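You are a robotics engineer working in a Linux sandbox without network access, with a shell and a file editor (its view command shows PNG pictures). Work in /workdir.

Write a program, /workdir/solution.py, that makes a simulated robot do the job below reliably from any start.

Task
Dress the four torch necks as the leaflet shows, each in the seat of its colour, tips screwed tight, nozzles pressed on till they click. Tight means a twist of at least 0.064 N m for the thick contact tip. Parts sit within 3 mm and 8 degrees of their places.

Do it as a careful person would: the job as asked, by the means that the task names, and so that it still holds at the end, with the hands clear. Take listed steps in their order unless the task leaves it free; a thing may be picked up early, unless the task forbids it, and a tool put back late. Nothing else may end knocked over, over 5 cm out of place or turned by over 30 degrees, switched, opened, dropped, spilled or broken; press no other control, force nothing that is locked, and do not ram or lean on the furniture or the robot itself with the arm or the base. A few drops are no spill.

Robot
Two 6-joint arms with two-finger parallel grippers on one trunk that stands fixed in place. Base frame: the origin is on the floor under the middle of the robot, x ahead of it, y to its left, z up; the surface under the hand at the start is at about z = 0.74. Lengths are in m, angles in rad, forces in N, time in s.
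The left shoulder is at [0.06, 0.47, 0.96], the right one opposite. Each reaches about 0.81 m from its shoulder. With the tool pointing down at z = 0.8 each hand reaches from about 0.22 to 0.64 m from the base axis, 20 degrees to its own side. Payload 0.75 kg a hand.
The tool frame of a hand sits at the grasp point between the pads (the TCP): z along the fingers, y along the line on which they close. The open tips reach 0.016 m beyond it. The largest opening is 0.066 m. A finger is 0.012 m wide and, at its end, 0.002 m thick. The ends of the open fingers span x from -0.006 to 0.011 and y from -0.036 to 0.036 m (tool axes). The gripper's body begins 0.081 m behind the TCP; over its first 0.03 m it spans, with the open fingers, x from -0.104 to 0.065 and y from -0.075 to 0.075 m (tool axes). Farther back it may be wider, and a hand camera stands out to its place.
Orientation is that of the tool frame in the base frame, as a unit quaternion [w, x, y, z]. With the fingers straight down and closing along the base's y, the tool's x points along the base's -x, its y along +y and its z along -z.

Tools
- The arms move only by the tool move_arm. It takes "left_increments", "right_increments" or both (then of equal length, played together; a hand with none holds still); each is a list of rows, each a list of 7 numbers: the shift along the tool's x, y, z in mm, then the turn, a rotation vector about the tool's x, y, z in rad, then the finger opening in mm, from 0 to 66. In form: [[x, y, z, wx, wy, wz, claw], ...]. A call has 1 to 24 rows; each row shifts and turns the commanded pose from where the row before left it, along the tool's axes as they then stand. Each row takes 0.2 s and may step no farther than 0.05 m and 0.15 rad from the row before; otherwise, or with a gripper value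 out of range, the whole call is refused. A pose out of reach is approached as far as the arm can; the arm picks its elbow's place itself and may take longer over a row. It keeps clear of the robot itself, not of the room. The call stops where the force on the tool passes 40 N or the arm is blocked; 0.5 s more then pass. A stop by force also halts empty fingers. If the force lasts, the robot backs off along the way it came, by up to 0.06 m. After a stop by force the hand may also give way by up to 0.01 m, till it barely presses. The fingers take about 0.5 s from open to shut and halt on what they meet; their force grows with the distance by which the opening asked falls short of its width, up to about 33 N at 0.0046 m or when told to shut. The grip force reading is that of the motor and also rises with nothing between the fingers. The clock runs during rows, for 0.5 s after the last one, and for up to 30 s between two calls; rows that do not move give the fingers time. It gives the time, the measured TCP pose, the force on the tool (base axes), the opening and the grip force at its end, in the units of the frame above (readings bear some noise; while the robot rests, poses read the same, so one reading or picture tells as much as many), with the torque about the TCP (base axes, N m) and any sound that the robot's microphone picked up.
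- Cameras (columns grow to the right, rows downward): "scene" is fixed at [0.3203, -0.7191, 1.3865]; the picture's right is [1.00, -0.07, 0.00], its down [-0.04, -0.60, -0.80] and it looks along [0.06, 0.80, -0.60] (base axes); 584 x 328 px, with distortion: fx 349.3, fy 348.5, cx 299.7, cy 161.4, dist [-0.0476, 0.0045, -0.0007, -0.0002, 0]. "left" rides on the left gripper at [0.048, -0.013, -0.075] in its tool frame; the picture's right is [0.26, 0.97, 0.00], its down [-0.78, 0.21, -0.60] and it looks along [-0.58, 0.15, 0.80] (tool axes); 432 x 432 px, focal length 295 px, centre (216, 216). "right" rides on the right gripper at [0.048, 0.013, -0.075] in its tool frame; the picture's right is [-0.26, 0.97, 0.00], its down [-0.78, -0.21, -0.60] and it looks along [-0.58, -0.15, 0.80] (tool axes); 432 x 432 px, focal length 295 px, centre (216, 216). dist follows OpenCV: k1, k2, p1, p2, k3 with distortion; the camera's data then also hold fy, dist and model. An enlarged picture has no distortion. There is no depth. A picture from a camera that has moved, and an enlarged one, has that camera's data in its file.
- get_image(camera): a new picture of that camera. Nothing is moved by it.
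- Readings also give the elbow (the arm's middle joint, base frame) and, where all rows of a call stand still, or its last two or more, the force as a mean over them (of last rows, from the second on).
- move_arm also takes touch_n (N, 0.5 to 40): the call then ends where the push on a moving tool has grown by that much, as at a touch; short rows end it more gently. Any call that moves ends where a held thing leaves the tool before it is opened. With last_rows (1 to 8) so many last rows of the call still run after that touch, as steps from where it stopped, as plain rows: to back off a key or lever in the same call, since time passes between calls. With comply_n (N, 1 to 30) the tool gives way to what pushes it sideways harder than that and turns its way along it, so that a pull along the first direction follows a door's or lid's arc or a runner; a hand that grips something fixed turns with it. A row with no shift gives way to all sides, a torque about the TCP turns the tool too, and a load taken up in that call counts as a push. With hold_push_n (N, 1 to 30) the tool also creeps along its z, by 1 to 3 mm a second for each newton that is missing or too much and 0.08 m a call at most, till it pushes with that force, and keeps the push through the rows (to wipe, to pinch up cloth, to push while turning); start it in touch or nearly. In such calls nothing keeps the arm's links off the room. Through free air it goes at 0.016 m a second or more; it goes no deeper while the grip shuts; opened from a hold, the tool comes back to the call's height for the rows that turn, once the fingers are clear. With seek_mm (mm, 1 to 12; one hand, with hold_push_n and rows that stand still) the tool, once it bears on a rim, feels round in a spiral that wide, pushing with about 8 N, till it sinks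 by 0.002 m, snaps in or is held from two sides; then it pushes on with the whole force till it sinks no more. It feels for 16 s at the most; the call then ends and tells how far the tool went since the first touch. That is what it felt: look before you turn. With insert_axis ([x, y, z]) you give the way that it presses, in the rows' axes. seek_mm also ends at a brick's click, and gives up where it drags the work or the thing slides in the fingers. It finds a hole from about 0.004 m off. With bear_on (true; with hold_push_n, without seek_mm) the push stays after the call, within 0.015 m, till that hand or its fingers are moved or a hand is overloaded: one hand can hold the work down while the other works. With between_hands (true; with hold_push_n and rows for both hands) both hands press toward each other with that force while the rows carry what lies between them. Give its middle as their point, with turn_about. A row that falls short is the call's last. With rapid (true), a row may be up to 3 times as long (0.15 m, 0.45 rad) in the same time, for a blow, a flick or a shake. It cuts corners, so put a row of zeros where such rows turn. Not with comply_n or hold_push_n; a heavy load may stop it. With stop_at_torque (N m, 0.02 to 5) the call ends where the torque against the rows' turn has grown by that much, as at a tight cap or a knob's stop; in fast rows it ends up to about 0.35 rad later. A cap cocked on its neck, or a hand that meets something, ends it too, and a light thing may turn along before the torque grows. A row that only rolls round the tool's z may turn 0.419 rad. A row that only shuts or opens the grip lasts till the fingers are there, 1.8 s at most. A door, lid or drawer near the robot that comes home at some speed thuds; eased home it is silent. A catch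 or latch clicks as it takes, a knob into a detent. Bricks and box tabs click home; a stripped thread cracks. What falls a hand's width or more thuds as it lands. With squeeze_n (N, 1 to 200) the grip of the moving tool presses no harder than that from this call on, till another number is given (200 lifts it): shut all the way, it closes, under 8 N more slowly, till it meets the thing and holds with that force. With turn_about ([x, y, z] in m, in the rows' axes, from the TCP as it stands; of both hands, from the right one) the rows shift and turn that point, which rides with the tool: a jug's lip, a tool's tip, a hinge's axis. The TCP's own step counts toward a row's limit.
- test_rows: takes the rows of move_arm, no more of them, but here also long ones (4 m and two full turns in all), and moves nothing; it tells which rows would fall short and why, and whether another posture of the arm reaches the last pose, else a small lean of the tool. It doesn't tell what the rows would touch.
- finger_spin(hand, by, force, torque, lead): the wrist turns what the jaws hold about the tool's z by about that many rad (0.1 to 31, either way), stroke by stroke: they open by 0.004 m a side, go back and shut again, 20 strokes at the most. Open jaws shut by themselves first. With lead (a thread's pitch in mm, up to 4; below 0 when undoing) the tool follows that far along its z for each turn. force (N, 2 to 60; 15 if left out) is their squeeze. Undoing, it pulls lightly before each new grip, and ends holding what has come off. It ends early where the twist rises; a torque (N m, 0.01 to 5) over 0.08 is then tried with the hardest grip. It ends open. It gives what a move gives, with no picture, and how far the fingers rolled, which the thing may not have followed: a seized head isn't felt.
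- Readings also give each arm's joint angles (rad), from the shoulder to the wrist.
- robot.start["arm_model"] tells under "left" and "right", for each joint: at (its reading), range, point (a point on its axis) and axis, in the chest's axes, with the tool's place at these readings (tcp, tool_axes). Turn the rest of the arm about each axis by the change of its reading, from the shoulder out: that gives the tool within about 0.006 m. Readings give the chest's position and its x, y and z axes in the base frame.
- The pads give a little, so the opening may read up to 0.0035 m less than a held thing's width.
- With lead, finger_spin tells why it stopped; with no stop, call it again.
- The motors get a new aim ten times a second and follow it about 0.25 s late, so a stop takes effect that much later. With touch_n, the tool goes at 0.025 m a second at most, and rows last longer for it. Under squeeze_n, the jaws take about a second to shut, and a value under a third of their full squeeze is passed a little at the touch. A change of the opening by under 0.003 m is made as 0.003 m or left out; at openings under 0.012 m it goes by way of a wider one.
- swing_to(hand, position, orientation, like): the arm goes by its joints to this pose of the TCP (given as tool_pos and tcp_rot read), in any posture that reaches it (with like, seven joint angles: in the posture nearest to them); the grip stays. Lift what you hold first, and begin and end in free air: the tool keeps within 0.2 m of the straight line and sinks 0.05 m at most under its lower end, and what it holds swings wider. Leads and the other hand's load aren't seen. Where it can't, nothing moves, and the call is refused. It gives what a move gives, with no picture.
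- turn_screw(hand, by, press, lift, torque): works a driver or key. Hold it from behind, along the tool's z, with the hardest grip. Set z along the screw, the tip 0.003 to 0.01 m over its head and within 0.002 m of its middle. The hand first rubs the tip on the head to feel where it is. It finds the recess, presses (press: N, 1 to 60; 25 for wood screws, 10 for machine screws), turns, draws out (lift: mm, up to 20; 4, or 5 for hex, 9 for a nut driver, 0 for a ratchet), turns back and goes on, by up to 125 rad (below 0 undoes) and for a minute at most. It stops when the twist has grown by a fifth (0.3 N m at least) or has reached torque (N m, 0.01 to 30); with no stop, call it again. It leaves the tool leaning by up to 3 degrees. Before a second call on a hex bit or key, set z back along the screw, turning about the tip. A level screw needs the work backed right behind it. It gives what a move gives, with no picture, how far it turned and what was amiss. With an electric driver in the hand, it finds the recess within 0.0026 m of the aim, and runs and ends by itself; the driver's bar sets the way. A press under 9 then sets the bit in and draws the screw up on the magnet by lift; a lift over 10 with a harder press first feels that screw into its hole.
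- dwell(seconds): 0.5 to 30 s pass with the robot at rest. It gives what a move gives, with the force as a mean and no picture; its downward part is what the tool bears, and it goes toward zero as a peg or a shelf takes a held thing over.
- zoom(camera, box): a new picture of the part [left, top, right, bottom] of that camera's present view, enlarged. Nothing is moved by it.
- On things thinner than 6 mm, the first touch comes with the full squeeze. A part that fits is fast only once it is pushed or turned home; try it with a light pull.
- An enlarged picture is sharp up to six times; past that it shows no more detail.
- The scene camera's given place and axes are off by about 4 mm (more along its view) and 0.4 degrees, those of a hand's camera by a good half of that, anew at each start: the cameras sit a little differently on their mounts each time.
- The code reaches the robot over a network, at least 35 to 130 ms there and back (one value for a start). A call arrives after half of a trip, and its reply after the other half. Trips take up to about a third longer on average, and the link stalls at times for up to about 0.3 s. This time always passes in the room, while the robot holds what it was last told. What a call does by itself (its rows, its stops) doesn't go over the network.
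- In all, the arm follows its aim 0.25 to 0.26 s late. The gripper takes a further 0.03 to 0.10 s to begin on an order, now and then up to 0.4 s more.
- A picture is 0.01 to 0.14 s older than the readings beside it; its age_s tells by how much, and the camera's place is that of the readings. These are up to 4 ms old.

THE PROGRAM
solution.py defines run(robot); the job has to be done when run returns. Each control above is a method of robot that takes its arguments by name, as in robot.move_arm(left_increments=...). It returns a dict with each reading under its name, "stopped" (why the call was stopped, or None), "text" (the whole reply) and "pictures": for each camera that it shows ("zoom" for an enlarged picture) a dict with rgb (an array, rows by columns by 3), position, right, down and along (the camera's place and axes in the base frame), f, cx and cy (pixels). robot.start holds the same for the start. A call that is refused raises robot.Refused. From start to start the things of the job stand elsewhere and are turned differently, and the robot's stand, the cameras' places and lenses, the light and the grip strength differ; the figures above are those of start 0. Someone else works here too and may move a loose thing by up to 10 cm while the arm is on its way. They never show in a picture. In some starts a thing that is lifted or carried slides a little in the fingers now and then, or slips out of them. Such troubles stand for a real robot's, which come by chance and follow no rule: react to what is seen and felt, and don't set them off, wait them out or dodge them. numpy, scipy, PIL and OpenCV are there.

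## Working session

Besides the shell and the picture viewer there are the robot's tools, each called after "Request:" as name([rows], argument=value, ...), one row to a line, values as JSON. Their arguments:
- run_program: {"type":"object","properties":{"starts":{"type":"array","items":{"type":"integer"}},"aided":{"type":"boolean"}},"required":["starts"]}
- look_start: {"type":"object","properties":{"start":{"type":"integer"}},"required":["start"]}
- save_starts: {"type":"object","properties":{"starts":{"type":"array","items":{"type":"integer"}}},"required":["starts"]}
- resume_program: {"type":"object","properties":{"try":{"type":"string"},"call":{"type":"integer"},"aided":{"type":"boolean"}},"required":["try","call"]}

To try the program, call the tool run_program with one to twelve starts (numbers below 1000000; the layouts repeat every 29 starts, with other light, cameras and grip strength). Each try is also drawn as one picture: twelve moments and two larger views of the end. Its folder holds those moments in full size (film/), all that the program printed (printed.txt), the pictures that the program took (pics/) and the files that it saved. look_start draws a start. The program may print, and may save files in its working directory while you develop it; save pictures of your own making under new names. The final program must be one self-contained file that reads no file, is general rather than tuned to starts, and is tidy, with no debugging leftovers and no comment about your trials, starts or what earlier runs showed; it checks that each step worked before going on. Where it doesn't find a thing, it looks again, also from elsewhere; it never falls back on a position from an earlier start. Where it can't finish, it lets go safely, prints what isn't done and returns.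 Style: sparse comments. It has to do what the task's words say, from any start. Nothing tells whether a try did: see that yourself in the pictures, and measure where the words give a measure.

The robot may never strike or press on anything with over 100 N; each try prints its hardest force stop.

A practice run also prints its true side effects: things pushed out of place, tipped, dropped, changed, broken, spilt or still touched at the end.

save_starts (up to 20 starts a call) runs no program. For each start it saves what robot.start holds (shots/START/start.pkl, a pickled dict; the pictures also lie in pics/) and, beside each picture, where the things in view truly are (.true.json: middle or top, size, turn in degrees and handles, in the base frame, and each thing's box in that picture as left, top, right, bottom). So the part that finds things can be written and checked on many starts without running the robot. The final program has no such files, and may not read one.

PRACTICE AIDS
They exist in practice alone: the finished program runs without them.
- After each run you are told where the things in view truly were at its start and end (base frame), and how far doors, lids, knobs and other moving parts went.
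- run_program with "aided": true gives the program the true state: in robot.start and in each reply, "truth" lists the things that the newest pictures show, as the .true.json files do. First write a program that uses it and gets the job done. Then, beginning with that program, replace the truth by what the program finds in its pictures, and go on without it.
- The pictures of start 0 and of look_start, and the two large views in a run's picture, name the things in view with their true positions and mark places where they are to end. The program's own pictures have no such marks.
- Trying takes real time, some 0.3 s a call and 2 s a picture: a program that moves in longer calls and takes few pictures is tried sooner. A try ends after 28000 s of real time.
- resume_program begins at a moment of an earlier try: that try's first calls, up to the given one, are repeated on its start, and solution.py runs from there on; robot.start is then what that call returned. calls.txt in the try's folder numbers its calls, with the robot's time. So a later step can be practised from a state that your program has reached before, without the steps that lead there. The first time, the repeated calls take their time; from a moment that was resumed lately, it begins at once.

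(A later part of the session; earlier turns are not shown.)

View /workdir/v/a.jpg

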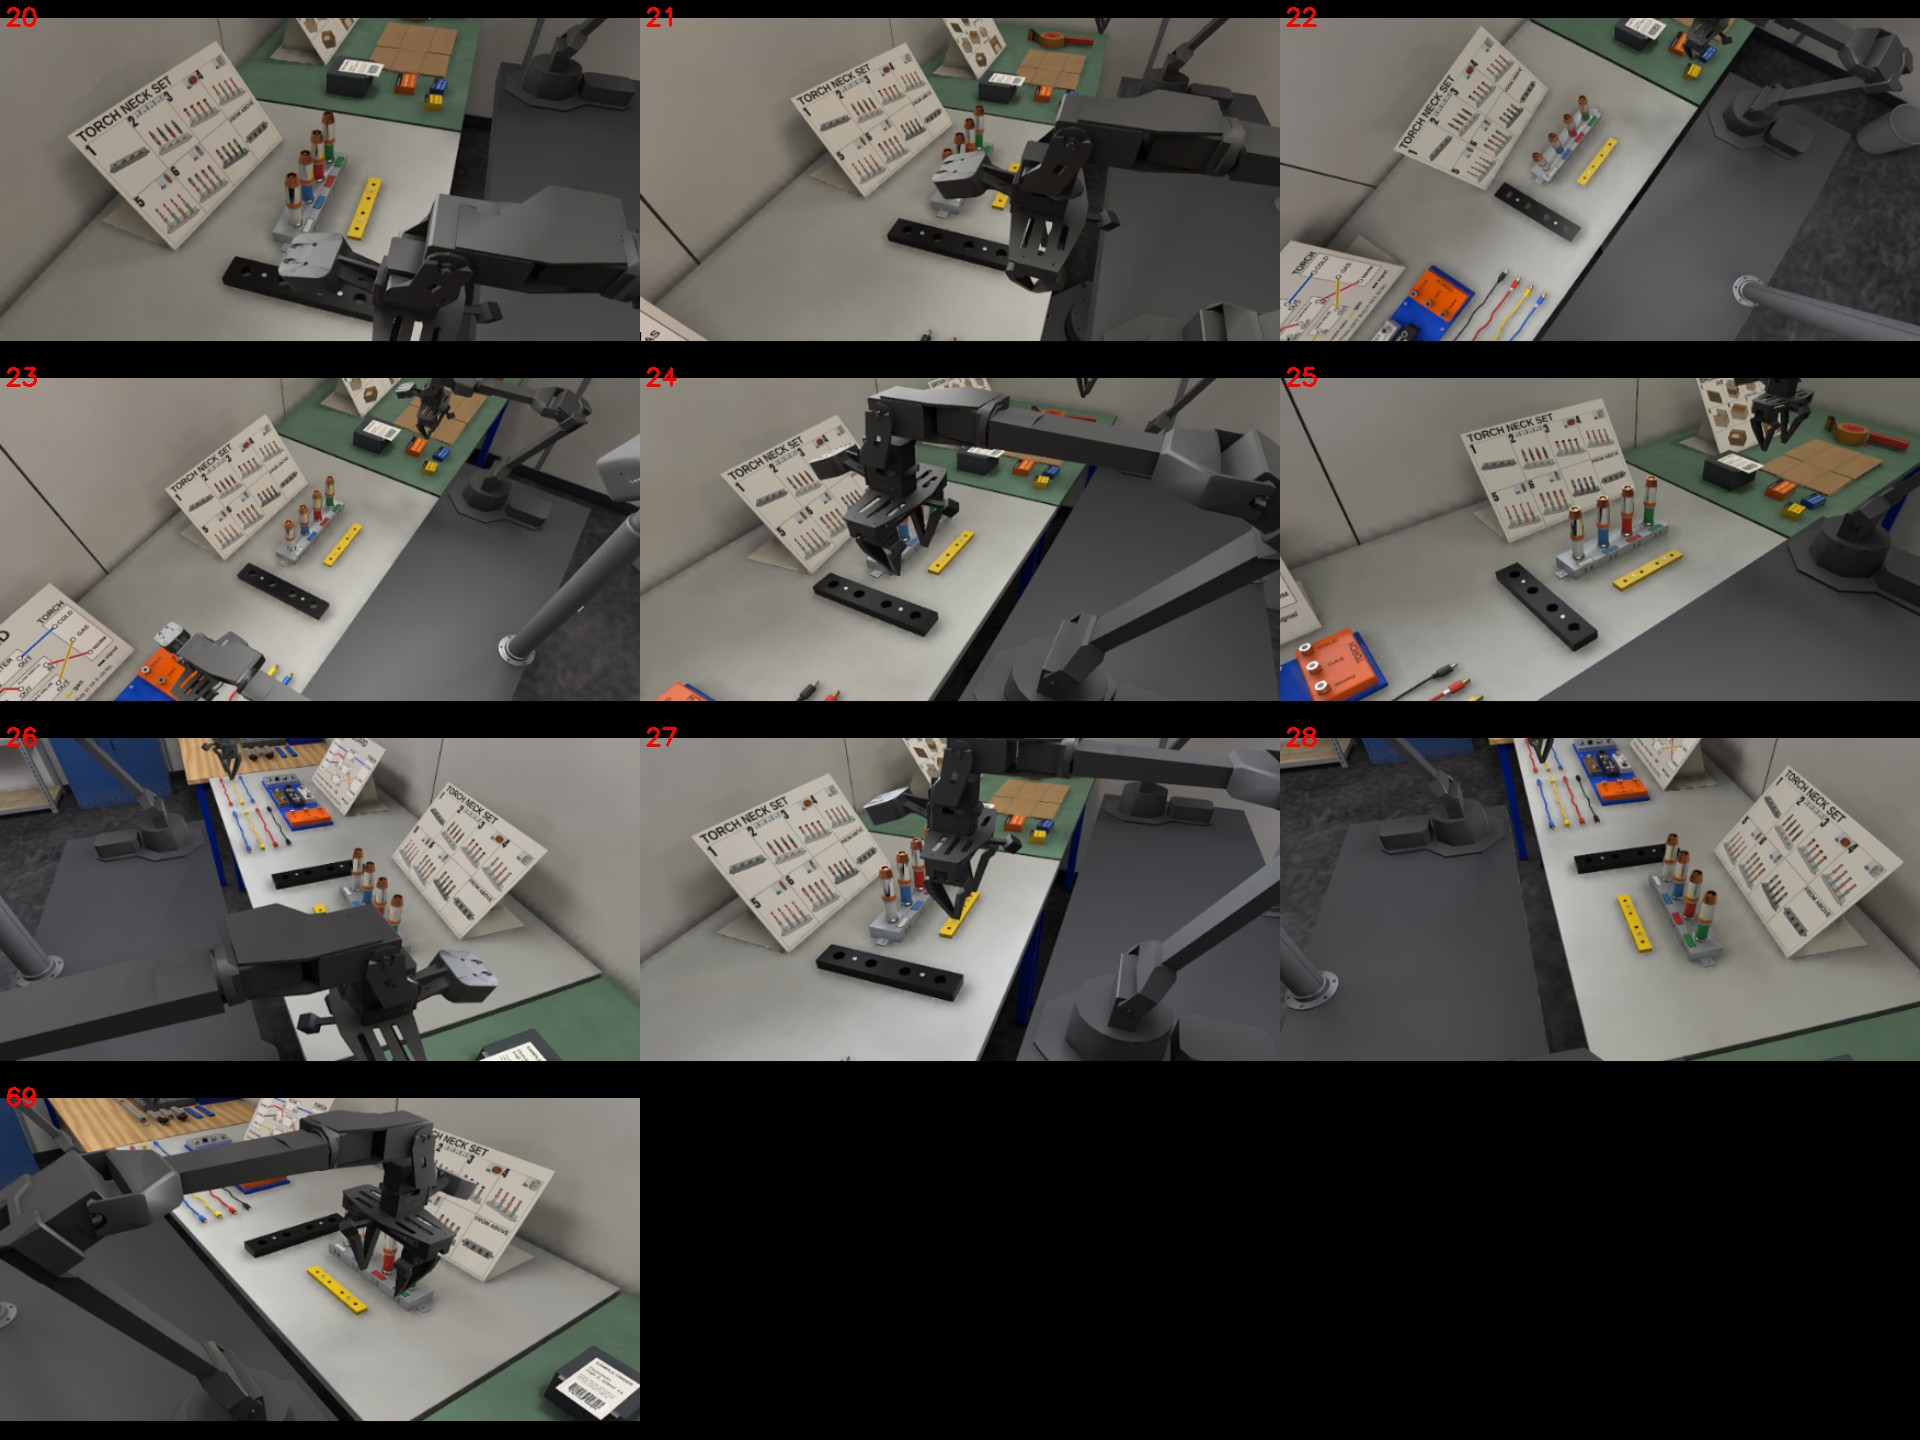

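View /workdir/runs/057_start24/film.png

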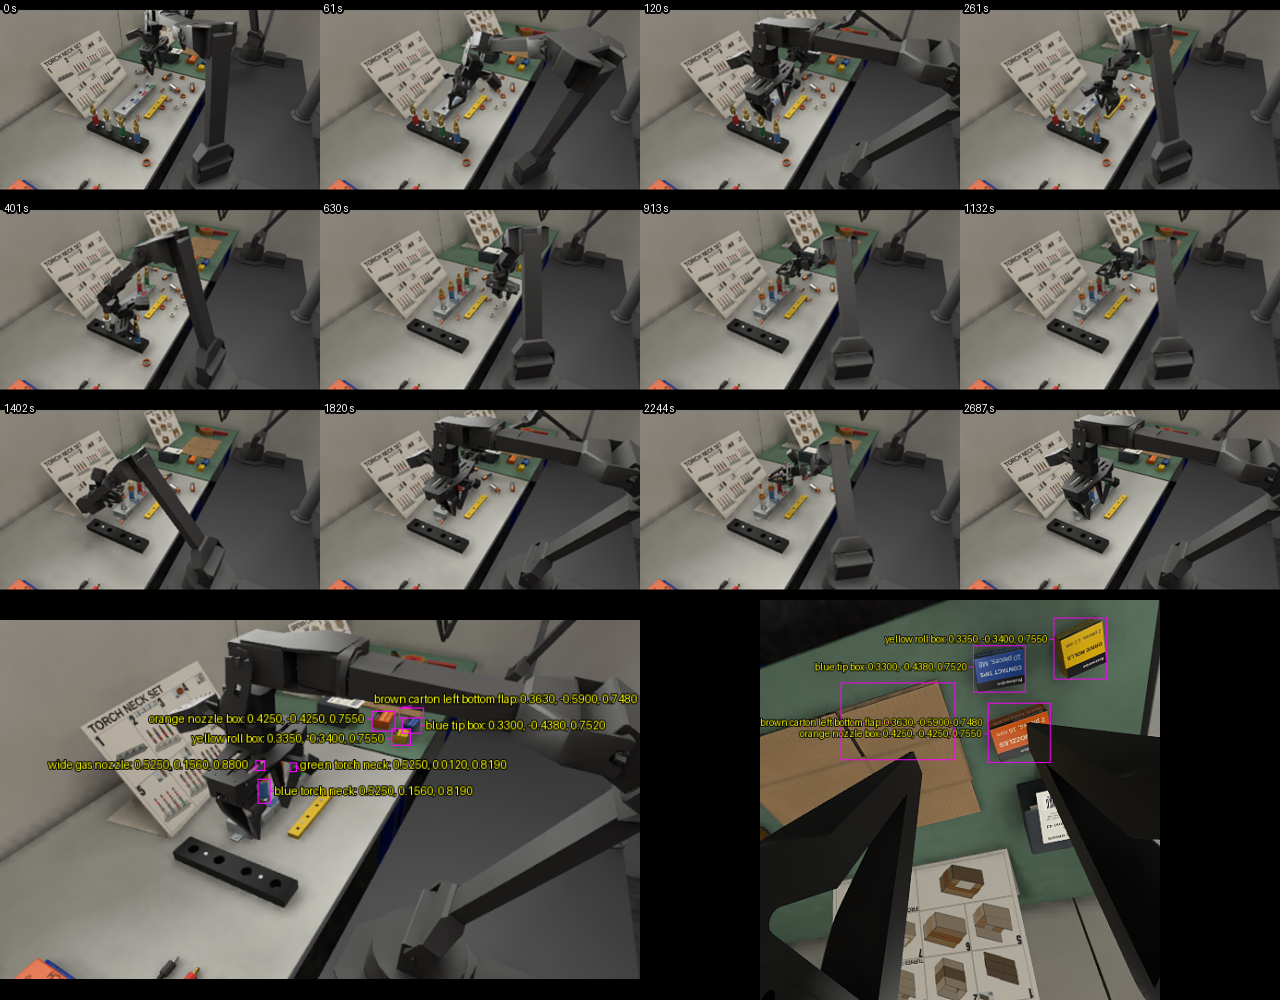

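```bash
cd /workdir && python - <<'E'
import glob,os
for s in [20,21,22,23,24,25,26,27,28,69]:
    fs=sorted(glob.glob(f'runs/057_start{s}/pics/*.png'),key=lambda f:int(os.path.basename(f).split('_')[0]))
    print(s,len(fs),[os.path.basename(f) for f in fs[-8:]])
E
tail -12 runs/057_start24/calls.txt | cut -c1-220; for s in 20 21 22 23 24 25 26 27 28 69; do echo $s $(grep -ci click runs/057_start$s/calls.txt) $(grep -ci thud runs/057_start$s/calls.txt) $(grep -ci "left the\|leaves" runs/057_start$s/calls.txt); done; cat src/job.py
```

```text
20 279 ['1694_left.png', '1695_zoom.png', '1697_left.png', '1698_zoom.png', '1701_right.png', '1702_zoom.png', '1704_right.png', '1705_zoom.png']
21 302 ['1814_left.png', '1815_zoom.png', '1817_left.png', '1818_zoom.png', '1821_right.png', '1822_zoom.png', '1824_right.png', '1825_zoom.png']
22 246 ['1487_right.png', '1488_zoom.png', '1490_right.png', '1491_zoom.png', '1493_right.png', '1494_zoom.png', '1496_right.png', '1497_zoom.png']
23 252 ['1595_right.png', '1596_zoom.png', '1598_right.png', '1599_zoom.png', '1601_right.png', '1602_zoom.png', '1604_right.png', '1605_zoom.png']
24 233 ['1474_left.png', '1475_zoom.png', '1477_left.png', '1478_zoom.png', '1480_left.png', '1481_zoom.png', '1483_left.png', '1484_zoom.png']
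25 237 ['1505_right.png', '1506_zoom.png', '1508_right.png', '1509_zoom.png', '1511_right.png', '1512_zoom.png', '1514_right.png', '1515_zoom.png']
26 275 ['1589_left.png', '1590_zoom.png', '1592_left.png', '1593_zoom.png', '1596_right.png', '1597_zoom.png', '1599_right.png', '1600_zoom.png']
27 237 ['1511_left.png', '1512_zoom.png', '1514_left.png', '1515_zoom.png', '1517_left.png', '1518_zoom.png', '1520_left.png', '1521_zoom.png']
28 255 ['1598_left.png', '1599_zoom.png', '1601_left.png', '1602_zoom.png', '1604_left.png', '1605_zoom.png', '1607_left.png', '1608_zoom.png']
69 247 ['1513_right.png', '1514_zoom.png', '1516_right.png', '1517_zoom.png', '1519_right.png', '1520_zoom.png', '1522_right.png', '1523_zoom.png']
1405 2673.7 s get_image
1406 2673.8 s zoom
1407 2676.4 s move_arm
1408 2676.4 s get_image
1409 2676.5 s zoom
1410 2679.2 s move_arm
1411 2679.2 s get_image
1412 2679.2 s zoom
1413 2681.8 s move_arm
1414 2681.8 s get_image
1415 2681.9 s zoom
1416 2686.8 s move_arm
20 0 0 0
21 0 0 0
22 0 0 0
23 0 0 0
24 0 0 0
25 0 0 0
26 0 0 0
27 0 0 0
28 0 0 0
69 0 0 0


# Places on the table that are looked at: always, and while a part is missing.
OVERVIEW = [(-0.15, 0.27), (0.12, 0.3), (0.11, 0.02), (-0.15, 0.02), (-0.15, -0.23), (0.12, -0.23)]
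CORNERS = [(-0.2, 0.36), (0, 0.35), (0.18, 0.3), (0.08, 0.14), (-0.08, 0.15), (-0.22, 0.12), (-0.22, -0.1),
           (-0.07, -0.05), (0.08, -0.08), (0.18, -0.27), (0, -0.27), (-0.2, -0.29)]


class Job(Worker):
    """Finds the bench and the parts, and dresses the necks in the leaflet's order."""

    def __init__(self, robot):
        super().__init__(robot)
        self.routes, self.goal, self.trouble, self.views = None, None, None, []
        self.middle = np.mean([arm.T[1, 3] for arm in self.arms]) - 0.04

    def rise_and_rest(self, arm):
        """The first move, before the bench is known: high over it to the arm's own side."""
        q = arm.q
        while fk(arm.hand, q)[2, 3] < 1.03:
            q[1] -= 0.03
        arm.follow([q, arm.rest])

    def take_sight(self, view, span):
        turn_to_fixtures(view, span)
        information = fit_fixtures(view, self.world.hidden, (10, 6, 4, 2, 2), [0.02] * 3 + [0.2] * 3)
        if information is not None:
            view.arm.add_sight(view, information)
            self.views.append(view)
        return information is not None

    def find_bench(self, arm, guess):
        """Looks for the rail, first where it is guessed to be and then to either side; sets the arm's origin."""
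        arm.errors, arm.sights = np.zeros_like(arm.errors), []
        for aside in (0, -0.12, 0.12, -0.24, 0.24, 0.06, -0.06):
            arm.origin, arm.claw = shifted(guess, aside * EY), 66.0
            view = self.look(arm, np.array((-0.06, 0, 0.76)), (0.34, 0.38), (0.2, 0.4, 0.6, 0.75), floor=0.88)
            if view:
                arm.grip(0.032)
                arm.fit_mount([view, arm.picture()], np.linspace(-0.006, 0.006, 5))
                view.T = arm.model(view.q) @ arm.mount
                F = inv(search_fixtures(view)[0])
                arm.origin, view.T = F @ arm.origin, F @ view.T
                if self.take_sight(view, 0.1):
                    return
        raise Setback("the rail cannot be found")

    def calibrate(self, arm):
        """Looks at the fixtures from many postures, to learn where the hand truly is for given readings."""
        done, views = [arm.q], []

        def cost(q):
            novelty = np.linalg.norm((q[:, None] - np.array(done)) * (2, 2, 1.5, 0.7, 1.2, 0.5), axis=2).min(1)
            effort = 0.15 * np.abs(q - arm.q).max(1) + 0.5 * np.maximum(np.abs(q[:, 3]) - 1.8, 0)
            return effort - np.minimum(novelty, 1 if early else 1.8)
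        while len(arm.sights) < 12 and len(done) < 20:
            early = len(arm.sights) < 4
            arm.claw = (66.0, 66.0, 36.0)[len(done) % 3]
            ranges = ((0.28, 0.33), (0.2, 0.5, 0.7)) if early else ((0.17, 0.22, 0.28), (0.2, 0.5, 0.75, 0.95))
            view = self.look(arm, np.array((-0.045, 0, 0.76)), *ranges, cost, 0.86 if early else TABLE + 0.03)
            done.append(arm.q)
            if view:
                views.append(view)
                self.take_sight(view, 0.1 if early else 0.03)
        if len(arm.sights) < 7:
            raise Setback("the fixtures cannot be made out")
        arm.fit_mount(views, (-0.002, 0, 0.002))
        arm.fit_errors()

    def sweep(self, arm, targets, distances=(0.33,)):
        """Pictures of those of these places on the table that lie on the arm's side."""
        arm.claw, other = 66.0, SHOULDER[HANDS[arm.hand == "left"]]
        X = [np.array((*xy, TABLE)) for xy in targets]
        X = [p for p in X if np.linalg.norm(p - arm.shoulder) < np.linalg.norm(p - apply(arm.origin, other)) + 0.08]
        views = [self.look(arm, p, distances, (0.05, 0.25, 0.45, 0.65, 0.85)) for p in X]
        return [v for v in views if v]

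    def get_bearings(self):
        """Finds the bench, which is first sought ahead of the hands, calibrates the arms and sees what lies about."""
        guess, self.views = pose(p=(-0.5, -self.middle, 0)), []
        for arm in self.arms:
            self.rise_and_rest(arm)
        for arm in sorted(self.arms, key=lambda arm: abs(SHOULDER[arm.hand][1] - self.middle)):
            self.find_bench(arm, guess)
            self.calibrate(arm)
            self.views += self.sweep(arm, OVERVIEW)
            guess = arm.base(arm.errors)
        self.world.leaflet = find_leaflet(self.views) or self.world.leaflet
        read_colours(self.world, self.views)
        self.survey(self.views)
        self.views = []

    def survey(self, views=()):
        """Finds the loose parts anew; while some are missing, it looks from other places too."""
        before, views = self.world.loose(), list(views)
        for targets, distances in ((OVERVIEW * (not views), (0.33,)), (CORNERS, (0.24, 0.28))):
            for arm in sorted(self.arms, key=lambda arm: arm is not self.busy):
                views += self.sweep(arm, targets, distances)
            self.world.things = [t for t in self.world.things if t.station]
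            find_parts(self.world, views, 1.25)
            self.search_stations()
            if not any(self.world.missing(shape) for shape in LEVELS):
                break
        self.search_necks()
        find_parts(self.world, views, 0.9)
        self.world.phantoms = [t for t in self.world.phantoms if t.station and self.world.missing(t.shape)]
        for thing in self.world.things:
            if thing.shape is NECK and not thing.colour:
                thing.colour = min({s.colour for s in self.world.seats} - {t.colour for t in self.world.things})
        for thing in self.world.loose():
            for old in before:
                if old.shape is thing.shape and old.turn_known and np.linalg.norm(old.middle - thing.middle) < 0.004:
                    thing.T, thing.turn_known = old.T, True
        self.stale = False

    def search_stations(self):
        """Looks whether a missing part has come to rest on a station."""
        for station in self.world.seats + self.world.pockets:
            shape = (list(LEVELS) + [None])[len(self.world.stack(station))]
            if shape and self.world.missing(shape) and (station.is_seat or shape is NECK):
                thing = fitted_on(station, shape)
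                self.world.things.append(thing)
                if not self.seen_on_station(thing, looks=1):
                    self.world.things.remove(thing)

    def search_necks(self):
        """Looks whether a missing part hangs askew on a neck."""
        for shape, seat in itertools.product(list(LEVELS)[1:], self.world.seats):
            if self.world.missing(shape) and self.world.stack(seat) and not self.part_on(seat, NOZZLE):
                (clear, _, rest), thing = LEVELS[shape], fitted_on(seat, shape)
                arm = self.face(thing, (0.15, 0.2, 0.26), (0.7, 0.9, 1.1))
                views = [arm.picture(), arm.close_up(thing.middle + (clear - rest) / 2 * EZ, shape.length + 0.07)]
                sights, heights = [sight(self.world, v) for v in views], np.arange(rest, clear, 0.007)
                fit = fit_askew(shape, self.locate(seat, views), heights, sights)
                known = self.part_on(seat, shape) and np.linalg.norm((fit[0] - thing.T)[:3, 3]) < 0.006
                if fit[1] > 0.6 and support(fit) > 70 and not known:
                    self.world.things.append(Thing(shape, fit[0]))

    def holder(self):
        return next((arm for arm in self.arms if arm.held), None)

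    def part_on(self, station, shape):
        return next((t for t in self.world.stack(station) if t.shape is shape), None)

    def clear_corners(self):
        """Moves one of the parts that the seated necks would shut in; tells whether there was one."""
        later, kinds = copy.copy(self.world), list(LEVELS)
        for thing in self.world.loose():
            later.things = [t for t in self.world.loose() if kinds.index(t.shape) >= kinds.index(thing.shape)]
            later.things += [fitted_on(seat, shape) for seat in self.world.seats for shape in kinds]
            poses = [thing.T] if thing.turn_known else [thing.T, thing.T @ pose(rx(np.pi), thing.shape.length * EZ)]
            if max(taking_costs(later, self.arms, thing, P).min() for P in poses) < 1.3:
                continue
            now, then = (self.way_to_move(world, thing) for world in (self.world, later))
            if now.cost < then.cost + 0.3 * (thing.middle[0] > 0) + (then.end is not None) - 0.1:
                (self.relocate if thing.turn_known else self.inspect)(thing)
                return True
        return False

    def seat_of(self, neck):
        return next(s for s in self.world.seats if s.colour == neck.colour)

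    def next_neck(self):
        """Takes one step toward having the necks in their seats; tells whether there was any to take."""
        arm, necks = self.holder(), [t for t in self.world.things if t.shape is NECK]
        self.routes = routes = self.routes or NeckRoutes(self.world, self.arms)
        taken = [t.station for t in necks if t.station]
        if arm:
            neck = arm.held
            self.check_hold(arm, [arm.picture()])
            if not neck.turn_known:
                self.travel(arm, arm.rest)
                raise Setback(f"the foot of the {neck} cannot be made out")
            standing = routes.costs(self.seat_of(neck), taken)[2]
            costs, flips = putting_stances(self.world, arm, routes.stations)
            costs = costs + np.tile(standing, 2) + [[99 * (s in taken)] for s in routes.stations]
            i, j = cheapest(costs + self.noise(costs.shape))
            self.put(arm, routes.stations[i], AZIMUTHS[j], flips[i, j])
            return True
        if self.world.missing(NECK):
            self.stale = True
            raise Setback("a neck is missing")
        for neck in necks:
            if not neck.station:
                self.fetch(NECK, [np.minimum(routes.costs(self.seat_of(neck), taken)[1].mean(-1) / 5, 5)])
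                return True
            if neck.station is self.seat_of(neck) and not neck.home:
                self.press_again(neck)
                return True
        left = {t.station: t for t in necks if t.station is not self.seat_of(t)}
        if not left:
            return False
        begun = [s for s, t in left.items() if t.turn_known]
        goals, seated = {s: self.seat_of(t) for s, t in left.items()}, [s for s in taken if s not in left]
        start = (begun or routes.best_order(goals, seated)[1])[0]
        neck = left[start]
        held = routes.costs(self.seat_of(neck), [s for s in taken if s is not start])[1]
        turn_ = round(np.arctan2(neck.T[1, 0], neck.T[0, 0]) / AZIMUTHS[1])
        later = held[..., (turn_ - np.arange(72)) % 36] if neck.turn_known else held.mean(-1, keepdims=True)
        costs, flips = np.stack([station_stances(self.world, arm, NECK, start, GRASPS[NECK]) for arm in self.arms], 1)
        k = cheapest(costs + later + self.noise(costs.shape))
        T = pose(rz(AZIMUTHS[k[2]]), neck.T[:3, 3]) @ GRASPS[NECK][k[1]]
        self.take(neck, Hold(0, self.arms[k[0]], T, flips[k], 2 * NECK.radius + 0.005))
        return True

    def fetch(self, shape, wanted):
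        """Takes a loose part so that it can go to a station; wanted is the cost of that [station, arm, grasp].

        If no part lies right for that, one is moved instead.
        """
        parts = [t for t in self.world.loose(shape) if t.aloft] or self.world.loose(shape)
        for thing in parts:
            if not thing.turn_known:
                self.inspect(thing)
        if not parts:
            self.stale = True
            raise Setback(f"a {shape.name} is missing")
        costs = np.array([taking_costs(self.world, self.arms, t, t.T) for t in parts])[:, None] + wanted
        costs += self.noise(costs.shape)
        pairs = np.minimum(costs.min((2, 3)), 6)
        for i, j in sorted(zip(*linear_sum_assignment(pairs)), key=pairs.__getitem__):
            thing = parts[i]
            if pairs[i, j] < min(2.5 + self.doubt, 6):
                a, g = cheapest(costs[i, j])
                T, opening = direct_grasps(shape, thing.T)[g], 2 * shape.radius + 0.007
                cost, flip = stances(self.world, self.arms[a], T, opening, [thing])
                k = (cost + self.noise(len(T))).argmin()
                self.take(thing, Hold(0, self.arms[a], T[k], flip[k], opening))
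                thing.turn_known = shape is not NECK
                return j
            if self.relocate(thing, wanted[j]):
                return j
        raise Setback(f"no {shape.name} can be got at")

    def next_part(self, shape, below):
        """Takes one step toward having a part of this kind home on each neck; tells whether there was any to take."""
        arm = self.holder()
        seats = [s for s in self.world.seats if self.part_on(s, below) and not self.part_on(s, shape)]
        if arm:
            self.check_hold(arm, [arm.picture()])
            costs, flips = putting_stances(self.world, arm, seats)
            costs += self.noise(costs.shape) + [[0.8 * (s is not self.goal)] for s in seats]
            if costs.min() < 5:
                i, j = cheapest(costs)
                self.put(arm, seats[i], AZIMUTHS[j], flips[i, j])
            else:
                self.set_down(arm)
            return True
        for thing in self.world.things:
            if thing.shape is shape and thing.station and not thing.home:
                (self.screw if shape is TIP else self.press_again)(thing)
                return True
        if seats:
            wanted = [[station_stances(self.world, a, shape, s, GRASPS[shape], AZIMUTHS[::2])[0].min(-1)
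                       for a in self.arms] for s in seats]
            self.goal = seats[self.fetch(shape, np.array(wanted))]
        return bool(seats)

    def recover(self):
        """Frees the hand after a setback."""
        arm = self.busy
        if arm is None:
            return
        if arm.slipped:
            arm.held, self.stale = None, True
        if not arm.held and arm.claw < 30:
            arm.grip(arm.reading("opening") + 0.012)
        if room(self.world, arm, arm.q, held=arm.held) < 0.012:
            self.withdraw(arm)

    def persist(self, step, shape=None):
        """Repeats a step for parts of one kind till there is nothing left to it; starts afresh after each setback."""
        self.doubt = failed = 0
        for _ in range(60):
            try:
                if self.trouble:
                    self.recover()
                if (arm := self.holder()) and (arm.held.shape is not shape or self.stale or failed % 4 == 3):
                    self.set_down(arm)
                if self.stale:
                    self.survey()
                if not step():
                    return
                self.trouble, self.doubt, failed = None, max(self.doubt - 0.5, 0), 0
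            except FAILURES as setback:
                print("setback:", setback)
                self.trouble, self.doubt, failed = setback, self.doubt + 1, failed + 1
                if self.doubt > 7:
                    break
        raise Setback(str(self.trouble or "the work does not get on"))

    def review(self):
        """Looks at all nozzles once more; tells whether one needed another push."""
        for seat in self.world.seats:
            if nozzle := self.part_on(seat, NOZZLE):
                self.confirm(nozzle)
        return self.next_part(NOZZLE, TIP)

    def work(self):
        self.persist(self.get_bearings)
        with contextlib.suppress(Setback):
            self.persist(self.clear_corners)
        self.persist(self.next_neck, NECK)
        for below, shape in zip(LEVELS, list(LEVELS)[1:]):
            self.persist(functools.partial(self.next_part, shape, below), shape)
        self.persist(self.review, NOZZLE)

    def wind_up(self):
        """Lays down what is still held and takes the hands away."""
        for _ in range(4):
            try:
                self.recover()
                if self.holder():
                    self.set_down(self.holder())
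                return self.park()
            except FAILURES as setback:
                print("setback:", setback)
                self.doubt += 1

    def report(self):
        done = [(t.shape, t.station) for t in self.world.things if t.home and t.colour in (None, t.station.colour)]
        undone = [f"the {shape.name} on {seat}" for shape in LEVELS for seat in self.world.seats
                  if (shape, seat) not in done]
        print("Not done: " + ", ".join(undone) if undone else "All four necks are dressed.")


def run(robot):
    job = Job(robot)
    try:
        job.work()
    except Setback as setback:
        print("giving up:", setback)
    finally:
        job.wind_up()
        job.report()
```

```bash
cd /workdir && python - <<'E'
import cv2,glob,os,numpy as np
rows=[]
for s in [20,21,22,23,24,25,26,27,28,69]:
    fs=sorted(glob.glob(f'runs/057_start{s}/pics/*zoom.png'),key=lambda f:int(os.path.basename(f).split('_')[0]))[-4:]
    ims=[cv2.resize(cv2.imread(f),(240,240),interpolation=cv2.INTER_AREA) for f in fs]
    cv2.putText(ims[0],str(s),(5,25),0,0.8,(0,0,255),2); rows.append(np.hstack(ims))
cv2.imwrite('v/a.jpg',np.vstack([np.hstack(rows[i:i+2]) for i in range(0,10,2)]),[1,90])
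E
cat src/skills.py
```

```text
PADS = np.array((0.003, 0, 0.012))
PITCH, OVERTURN = 0.00115, 0.0009
SEARCH = 1e-3 * np.array([(0, 0), (0, 0), (1.2, 0), (-1.2, 0), (0, 1.2), (0, -1.2)])
TWISTS = [grasp(tilt, 0.019, (0.003, 0.0085)) for tilt in (80, 70, 90, 60)]
ANY_GRASP = np.zeros((2, 1))
Way = collections.namedtuple("Way", "cost daring hold end")


class Worker:
    """Moves one arm at a time, looks at things and handles them."""

    def __init__(self, robot):
        link = Link(robot)
        self.arms = [Arm(link, hand) for hand in HANDS]
        self.world = World()
        self.busy, self.stale = None, False
        self.doubt, self.random = 0, np.random.default_rng(0)

    def noise(self, size):
        """Added to costs, so that what has just failed is tried in another way."""
        return 0.4 * self.doubt * self.random.random(size)

    def park(self):
        if self.busy:
            self.travel(self.busy, self.busy.rest)
            self.busy = None

    def travel(self, arm, goal):
        if self.busy is not arm:
            self.park()
            self.busy = arm
        for _ in range(4):
            path = route(self.world, arm, arm.q, goal)
            if path:
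                arm.follow(path)
                if np.abs(arm.q - goal).max() < 0.08:
                    return
            elif path := route(self.world, arm, arm.q, arm.rest):
                arm.follow(path)
                if not route(self.world, arm, arm.q, goal):
                    break
            else:
                self.withdraw(arm)
        raise Setback("the arm does not get there")

    def withdraw(self, arm):
        """Draws the hand back or up, whichever way has more room."""
        T, ways = arm.T, [(0, 1)] if arm.held else [(1, 0), (1, 0.5), (1, 2), (0, 1)]
        moves = [0.045 * unit(up * EZ - back * T[:3, 2]) for back, up in ways]
        paths = [arm.reach(shifted(T, np.outer((0.3, 0.6, 1), d)), np.sign(arm.q[4])) for d in moves]
        spaces = [min(room(self.world, arm, q).min(), 0.002) if ease(q).min() > 0 else -1 for q in paths]
        if max(spaces) > -1:
            arm.glide(shifted(T, moves[np.argmax(spaces)]))
        else:
            arm.follow([arm.q - 0.08 * np.eye(6)[1]])

    def turn_to(self, arm, target, distances, slants, cost=None, floor=TABLE + 0.03):
        """Takes the camera to a free viewpoint, the steepest unless a cost is given; tells whether there was one."""
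        q, slant = viewpoints(arm, target, distances, slants)
        if not len(q):
            return False
        costs = cost(q) if cost else slant + 0.1 * np.abs(q - arm.q).max(1) + 0.2 * (q[:, 4] * arm.q[4] < 0)
        q = q[np.argsort(costs + self.noise(len(q)))[:600]]
        for batch in np.array_split(q, len(q) // 40 + 1):
            ok = room(self.world, arm, batch, 0.066, floor=floor) > 0.015
            if ok.any():
                self.travel(arm, batch[ok.argmax()])
                return True
        return False

    def look(self, arm, *args, **options):
        return arm.picture() if self.turn_to(arm, *args, **options) else None

    def face(self, thing, distances, slants, tried=()):
        """Takes a camera to where nothing hides the part, on another side than the views tried; gives its arm."""
        X, arm = thing.middle, self.nearer_arm(thing.middle)
        arm.claw = 66.0

        def cost(q):
            eyes = (arm.model(q) @ arm.mount)[:, :3, 3]
            rays = unit(eyes - X)
            blocked = self.world.gaps(np.linspace(X + 0.03 * rays, eyes, 12), [thing], 0).min(0) < 0.012
            known = sum(rays @ unit(v.T[:3, 3] - X) > 0.85 for v in tried)
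            oblique = np.abs(rays @ thing.T[:3, 2]) + (1 - rays[:, 2]) * (not thing.upright)
            return oblique + 2 * blocked + known + 0.1 * np.abs(q - arm.q).max(1)
        if not self.turn_to(arm, X, distances, slants, cost):
            raise Setback(f"the {thing} cannot be looked at")
        return arm

    def nearer_arm(self, X):
        return min(self.arms, key=lambda arm: np.linalg.norm(arm.shoulder - X))

    def lose(self, thing):
        self.world.things.remove(thing)
        self.world.ghosts.append(thing)
        self.world.phantoms.append(thing)
        self.stale = True
        raise Setback(f"the {thing} is not where it was seen")

    def refit(self, thing, views):
        """Places a part anew by close pictures; for a contact tip this also tells which way it points."""
        shape, sights = thing.shape, [sight(self.world, v, [thing]) for v in views]
        if thing.station:
            reaches = (6, 4, 2, 1, 0.5) if shape is NECK else (2, 1, 0.5)
            T, share, _ = fit_shifted(shape, thing.T, sights, [0.003, 0.003, 0.002], reaches)
        else:
            starts = [thing.T]
            if not thing.upright and not thing.turn_known:
                starts.append(thing.T @ pose(rx(np.pi), shape.length * EZ))
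            T, share, _ = max((fit_on_table(shape, P, sights) for P in starts), key=support)
        if share < 0.33:
            self.lose(thing)
        thing.T = T

    def inspect(self, thing):
        """Looks at a lying part from near by."""
        arm = self.face(thing, (0.2, 0.26), (0.1, 0.35, 0.6, 0.85))
        self.refit(thing, [arm.close_up(thing.middle, thing.shape.length + 0.03)])
        thing.turn_known = True

    def reach_for(self, thing, hold):
        """Brings the open fingers round a part, after a last look at it; gives their pose."""
        arm, G, seen = hold.arm, inv(thing.T) @ hold.T, thing.T
        openings = hold.opening + np.array((0, 0.004, 0.008, 0.02))
        arm.claw = 1e3 * min(widest(self.world, arm, [backed(hold.T, 0.04)], hold.flip, openings, [thing]), 0.066)
        self.travel(arm, arm.reach(backed(hold.T, 0.04), hold.flip))
        self.refit(thing, [arm.picture()])
        T = thing.T @ G
        if np.abs(apply(thing.T, thing.shape.shell) - apply(seen, thing.shape.shell)).max() > 0.005 \
                and stances(self.world, arm, T, hold.opening, [thing])[0] == np.inf:
            raise Setback(f"the {thing} has moved")
        arm.grip(hold.opening and widest(self.world, arm, [T, backed(T, 0.02)], hold.flip, openings[:3], [thing]))
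        for back, within in ((0.014, 0.001), (0, 0.0012)):
            arm.glide(backed(T, back))
            arm.home_in(PADS, apply(backed(T, back), PADS), within, tries=3)
        if np.linalg.norm((apply(arm.T, PADS) - apply(T, PADS)) / (0.004, 0.004, 0.006)) > 1:
            raise Setback(f"the hand does not get to the {thing}")
        return T

    def take(self, thing, hold):
        """Grips a part and lifts it."""
        arm, T = hold.arm, self.reach_for(thing, hold)
        arm.width, width = arm.clamp(), hold.width or GRIPPED[thing.shape]
        if hold.skew and arm.width > width + 0.0008:
            self.stale = True
            raise Setback(f"the {thing} does not turn square between the fingers")
        if not 0.75 * width < arm.width < width + 0.0025:
            self.lose(thing)
        place, station, lift = thing.T, thing.station, 0.07 if thing.aloft else 0.04
        squared = pose(rz(hold.skew), T[:3, 3]) @ shifted(place, -T[:3, 3])
        self.world.things.remove(thing)
        thing.T, thing.station, thing.home, arm.held = inv(T) @ squared, None, False, thing
        try:
            if station and station.is_seat:
                self.draw_out(arm, FOOT)
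            arm.glide(shifted(T, lift * EZ))
        except Setback:
            self.let_go(arm, place, station)
            raise

    def draw_out(self, arm, depth):
        """Pulls a part up by force rather than by way, for any push to the side wedges it."""
        T = arm.T
        for force in (6, 9, 12, 15, 18, 21, 24):
            arm.glide(shifted(T, (arm.T[2, 3] - T[2, 3] + 0.002) * EZ), force=force * EZ)
            if arm.T[2, 3] - T[2, 3] > depth:
                return
        raise Setback(f"the {arm.held} sticks")

    def check_hold(self, arm, views):
        """Places the held part anew in the hand; a neck's turn is known as long as its foot is made out."""
        thing = arm.held
        T, share, _ = fit_in_hand(thing.shape, thing.T, views, (5, 2.5, 1, 0.5))
        if share > 0.35:
            thing.T = T
        if thing.shape is NECK:
            close = arm.close_up(apply(arm.T @ thing.T, 0.012 * EZ), 0.05)
            T = find_foot(thing.T, close)
            T, share, _ = fit_in_hand(NECK, T, [views[0], close], (1.5, 0.8, 0.5, 0.4), 0.001, foot_edges)
            thing.T, thing.turn_known = (T, True) if share > 0.5 else (thing.T, False)

    def let_go(self, arm, T, station=None):
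        """Opens the hand where it is and draws it back; the part is then taken to be at T."""
        thing, arm.held = arm.held, None
        thing.T, thing.station = T, station
        self.world.things.append(thing)
        openings = max(arm.width, 2 * thing.shape.radius - 0.001) + np.array((0.007, 0.011, 0.015))
        skip = self.world.stack(station) if station else [thing]
        arm.grip(widest(self.world, arm, [arm.T], np.sign(arm.q[4]), openings, skip))
        self.withdraw(arm)

    def find_spot(self, arm, upright, wanted):
        """A resting pose from which the held part is easily taken again, and the tool's pose and flip to let go."""
        thing, opening = arm.held, arm.width + 0.009
        users = [a for a, costs in zip(self.arms, wanted) if costs.min() < 2]
        spots, best = free_spots(self.world, thing.shape, upright, users + [arm])[:120], (np.inf,)
        for lean in (np.pi, 0.9, 0.5):
            G = release(thing, upright, opening, lean)
            for n, P in enumerate(spots):
                cost, flip = stances(self.world, arm, shifted(P, 0.001 * EZ) @ G, opening, [])
                for k in np.argsort(cost)[:1 if upright else len(P):2]:
                    if cost[k] < min(best[0], 3):
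                        later = np.sort((taking_costs(self.world, self.arms, thing, P[k]) + wanted).min(1))
                        option = cost[k] + min(later[0], 9) + 0.2 * min(later[1], 3), P[k], P[k] @ G, flip[k]
                        best = min(best, option, key=lambda b: b[0])
                if best[0] < 0.5 + 0.03 * n:
                    break
            if best[0] < np.inf:
                return best[1:]
        raise Setback(f"there is no free spot for the {thing}")

    def set_down(self, arm, wanted=ANY_GRASP):
        """Lays the held part on the table; wanted adds a cost for each [arm, grasp] by which it may be taken again."""
        thing = arm.held
        self.check_hold(arm, [arm.picture()])
        upright = thing.shape is RING or thing.shape is DIFFUSER and abs((arm.T @ thing.T)[2, 2]) > 0.8
        place, T, flip = self.find_spot(arm, upright, wanted)
        point = thing.middle
        self.travel(arm, arm.reach(shifted(T, 0.04 * EZ), flip))
        arm.glide(shifted(T, 0.008 * EZ))
        arm.sink(point, apply(T, point), 0.001)
        self.let_go(arm, place)
        if upright:
            self.refit(thing, [arm.picture()])
        else:
            self.inspect(thing)

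    def push(self, thing, hold, end):
        """Shoves a part out of its corner with the shut fingertips, or pinches it and drags it out."""
        arm, T = hold.arm, self.reach_for(thing, hold)
        place, shift, self.stale = thing.T, (end - hold.T)[:3, 3], True
        if hold.opening:
            arm.grip(0, 12)
        arm.glide(shifted(T, shift), 0.003)
        if hold.opening:
            thing.T = shifted(place, shift * (1, 1, 0))
            arm.grip(hold.opening + 0.003)
            self.withdraw(arm)
        else:
            arm.glide(shifted(T, shift + 0.04 * EZ))
        T, share, _ = fit_on_table(thing.shape, place, [sight(self.world, arm.picture(), [thing])])
        if share > 0.5 and np.abs(apply(T, thing.shape.shell) - apply(place, thing.shape.shell)).max() < 0.004:
            raise Setback(f"the {thing} does not give way")

    def way_to_move(self, world, thing):
        """The best hold or push for a part that lies awkwardly; the margins shrink till there is a fair one."""
        ways = []
        for daring in (0, 0.5, 1):
            with world.dare(daring):
                found = [(best_hold(world, self.arms, thing, self.noise), None)]
                if found[0][0].cost > 3.5 - self.doubt / 2:
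                    found.append(best_push(world, self.arms, thing, self.noise))
            ways += [Way(hold.cost + 2 * daring, daring, hold, end) for hold, end in found]
            if min(way.cost for way in ways) < 5:
                break
        return min(ways, key=lambda way: way.cost)

    def relocate(self, thing, wanted=ANY_GRASP):
        """Moves a part that lies awkwardly to a better spot, or a step toward it; tells whether there was a way."""
        cost, daring, hold, end = self.way_to_move(self.world, thing)
        if cost == np.inf:
            return False
        with self.world.dare(daring):
            self.take(thing, hold) if end is None else self.push(thing, hold, end)
        if hold.arm.held:
            self.set_down(hold.arm, wanted)
        return True

    def locate(self, station, views, but=None):
        """The pose of a station as these views show it."""
        stack = [t for t in self.world.stack(station) if t is not but]
        if not stack and not station.is_seat:
            return station.T
        sights = [sight(self.world, v, stack) for v in views]
        T, share, _ = fit_shifted(Stack(stack) if stack else Socket, station.T, sights, [0.001, 0.001, 0.0006])
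        return T if share > 0.4 else station.T

    def put(self, arm, station, azimuth, flip):
        """Fits the held part to a station, lets go and checks that it is there."""
        thing, base = arm.held, station.T
        clear, mouth, rest = LEVELS[thing.shape]

        def at(height):
            return base @ pose(rz(azimuth), height * EZ) @ inv(thing.T)

        def look():
            """Places the part in the hand and the station anew; gives how deep the one is in the other."""
            nonlocal azimuth, base
            views, before = [arm.picture(), arm.close_up(apply(base, clear * EZ), 0.06)], thing.T
            self.check_hold(arm, views)
            if thing.shape is NECK and not thing.turn_known:
                raise Setback(f"the foot of the {thing} cannot be made out")
            azimuth += np.pi * (before[:3, 0] @ thing.T[:3, 0] < 0)
            base = self.locate(station, views)
            return base[2, 3] + mouth - (arm.T @ thing.T)[2, 3]
        self.travel(arm, arm.reach(at(clear + 0.015), flip))
        for miss in SEARCH:
            arm.glide(at(clear + 0.007))
            look()
            arm.glide(at(mouth + 0.005))
            if self.enter(arm, apply(base, (*miss, mouth))) or thing.shape is TIP and look() > 0.0012:
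                return self.push_home(arm, base[2, 3] + rest, station)
        arm.glide(at(clear + 0.015))
        raise Setback(f"the {thing} does not go onto {station}")

    def enter(self, arm, mouth):
        """Lowers the held part; tells whether it has gone in far enough to be let go."""
        shape, point = arm.held.shape, arm.held.T[:3, 3]

        def depth():
            return mouth[2] - apply(arm.T, point)[2]
        if shape is TIP:
            # The thread may take the tip with a jolt, or out of the fingers.
            with contextlib.suppress(Setback):
                arm.sink(point, mouth, 0.004)
            return arm.slipped or depth() > 0.002
        arm.sink(point, mouth, 0.005)
        if 0.0025 < depth() < 0.009:
            arm.glide(shifted(arm.T, (depth() - 0.012) * EZ), 0.004, force=-2 * EZ, point=point)
        if shape is not NECK or depth() > 0.008:
            return depth() > 0.008
        arm.seek()
        if 0.0035 < depth() < 0.006:
            self.draw_out(arm, depth())
        return depth() > 0.006

    def push_home(self, arm, height, station):
        """Presses the held part down till its lower end is at this height, or a nozzle till it clicks, and lets go."""
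        thing, clicks, point = arm.held, arm.clicks, arm.held.T[:3, 3]
        T = shifted(arm.T, (height - apply(arm.T, point)[2]) * EZ)
        if thing.shape is not TIP:
            for force in (0, 8, 14, 20, 26) if thing.shape is NOZZLE else (0, 3, 7):
                arm.glide(T, 0.008, force=-force * EZ, point=point)
                if arm.clicks > clicks if thing.shape is NOZZLE else apply(arm.T, point)[2] < height + 0.002:
                    break
            if force > 3:
                arm.glide(arm.T, force=0 * EZ)
        thing.clicked = thing.clicked or arm.clicks > clicks
        X = (T @ thing.T)[:3, 0]
        self.let_go(arm, pose(rz(np.arctan2(X[1], X[0])), station.T[:3, 3] + LEVELS[thing.shape][2] * EZ), station)
        self.confirm(thing, self.pictures(arm, thing))

    def pictures(self, arm, thing):
        """A wide and a close picture of a part on a station."""
        length = min(thing.shape.length, 0.06)
        return [arm.picture(), arm.close_up(apply(thing.T, (length / 2 - 0.005) * EZ), length + 0.04)]

    def measure(self, thing, views):
        """Finds how high a part sits on what is below it; gives its pose, or None if these views do not show it."""
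        station, shape = thing.station, thing.shape
        clear, _, rest = LEVELS[shape]
        base, sights = self.locate(station, views, thing), [sight(self.world, v, [thing]) for v in views]
        across = unit(np.cross(thing.middle - views[0].T[:3, 3], EZ))
        axes, lean = np.array([across, np.cross(EZ, across), EZ]), 0.015 if shape in (NECK, NOZZLE) else 1e-6
        spread = [0.001, 1e-6] if station.is_seat else [0.003, 0.003]
        reaches = (3, 1.5, 0.8, 0.5) if station.is_seat else (6, 4, 2, 1, 0.5)

        def fit(height):
            def place(x):
                return pose(rx(x[3]) @ ry(x[4]) @ thing.T[:3, :3], base[:3, 3] + height * EZ + x[:3] @ axes)
            return fit_shape(shape, sights, place, spread + [0.003, lean, lean], reaches)
        heights = np.arange(rest, rest + 0.011 if shape is TIP else clear, 0.004)
        T, share, count = max(map(fit, heights), key=support)
        if share < {RING: 0.6, DIFFUSER: 0.53}.get(shape, 0.47) or share * count < 60:
            return None
        thing.proud = T[2, 3] - base[2, 3] - rest
        thing.T = pose(thing.T[:3, :3], apply(station.T, (rest + thing.proud) * EZ))
        thing.home = shape is not TIP and thing.proud < (0.001 if shape is NOZZLE and not thing.clicked else 0.002)
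        return T

    def seen_on_station(self, thing, views=(), looks=2):
        """Measures a part by these views, and failing that from other sides; tells whether it was there."""
        tried = []
        while not views or self.measure(thing, views) is None:
            tried += views[:1]
            if not looks:
                return False
            views, looks = self.pictures(self.face(thing, (0.15, 0.2, 0.26), (0.7, 0.9, 1.1), tried), thing), looks - 1
        return True

    def confirm(self, thing, views=()):
        if not self.seen_on_station(thing, views):
            self.lose(thing)

    def press_again(self, thing):
        """Grips a part that sits too high and pushes it down; one that does not give way is taken off again."""
        T = thing.T @ pose(rz(AZIMUTHS)) @ np.array(GRASPS[thing.shape])[:, None]
        station, opening = thing.station, 2 * thing.shape.radius + 0.009
        stuck = thing.presses > 1 and thing.proud > 0.005
        lifts = (0.035, 0.07) if stuck else (-thing.proud,)
        costs, flips = np.stack([stances(self.world, a, T, opening, [thing], lifts) for a in self.arms], 1)
        k = cheapest(costs + self.noise(costs.shape) + 0.3 * thing.presses * self.random.random(costs.shape))
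        arm = self.arms[k[0]]
        hold = Hold(0, arm, T[k[1:]], flips[k], opening)
        if stuck:
            self.take(thing, hold)
            thing.presses, self.stale = 0, True
            return
        T = self.reach_for(thing, hold)
        arm.width, thing.presses = arm.clamp(), thing.presses + 1
        self.world.things.remove(thing)
        thing.T, arm.held = inv(T) @ thing.T, thing
        self.push_home(arm, (T @ thing.T)[2, 3] - thing.proud, station)

    def screw(self, tip):
        """Turns a contact tip down stroke by stroke; once it sits, on with the hardest grip till the fingers slip."""
        station = tip.station
        arcs = [(*best_arc(self.world, arm, station, G), arm, G) for arm in self.arms for G in TWISTS]
        _, azimuths, flip, arm, G = max(arcs, key=lambda arc: round(arc[0], 0) - 8 * self.noise(1)[0])
        if azimuths is None:
            raise Setback(f"there is no room to turn the tip on {station}")
        first, last = azimuths[[0, -1]]
        point, place = apply(inv(G), 0.019 * EZ), tip.T[:3, 3]

        def at(azimuth):
            return pose(rz(azimuth), place) @ G

        def sweep(end, **options):
            start = (first + last) / 2 + wrap(np.arctan2(arm.T[1, 2], arm.T[0, 2]) - (first + last) / 2)
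            way = np.linspace(start, end, int(abs(end - start) / 0.12) + 2)[1:]
            arm.follow(arm.reach(at(way), flip), point=point, **options)

        def stroke(hard):
            if np.linalg.norm(offset(arm.T, at(first))[:3]) > 0.01:
                arm.glide(at(first))
            arm.home_in(point, place + 0.019 * EZ, 0.0015, tries=4)
            if not 0.008 < (arm.clamp() if hard else arm.grip(0, 12)) < 0.0125:
                raise Setback("the fingers have missed the tip")
            sweep(last, force=-2 * EZ)
            arm.grip(0.026)
            sweep(first)

        arm.claw, advance = 26.0, PITCH * (first - last) / (2 * np.pi)
        self.travel(arm, arm.reach(backed(at(first), 0.04), flip))
        left, allowed, hard = tip.proud, 0.0009, False
        for _ in range(10):
            T = self.measure(tip, self.pictures(arm, tip))
            if T is None:
                self.withdraw(arm)
                self.confirm(tip)
                raise Setback(f"the tip on {station} is hard to see")
            if left < -OVERTURN:
                if tip.proud < allowed:
                    tip.home = True
                    return self.withdraw(arm)
                allowed += 0.0003
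            hard = hard or tip.proud > left + 0.001
            place, left = T[:3, 3], max(left, tip.proud)
            for _ in range(int(0.0019 / advance) + 1):
                stroke(hard or left < 0.0005 + advance)
                place, left = place - np.clip(left, 0, advance) * EZ, left - advance
                if left < -OVERTURN:
                    break
        raise Setback(f"the tip on {station} does not go home")


def cheapest(costs):
    if not np.min(costs) < 50:
        raise Setback("no arm can get at it")
    return np.unravel_index(np.argmin(costs), np.shape(costs))
```

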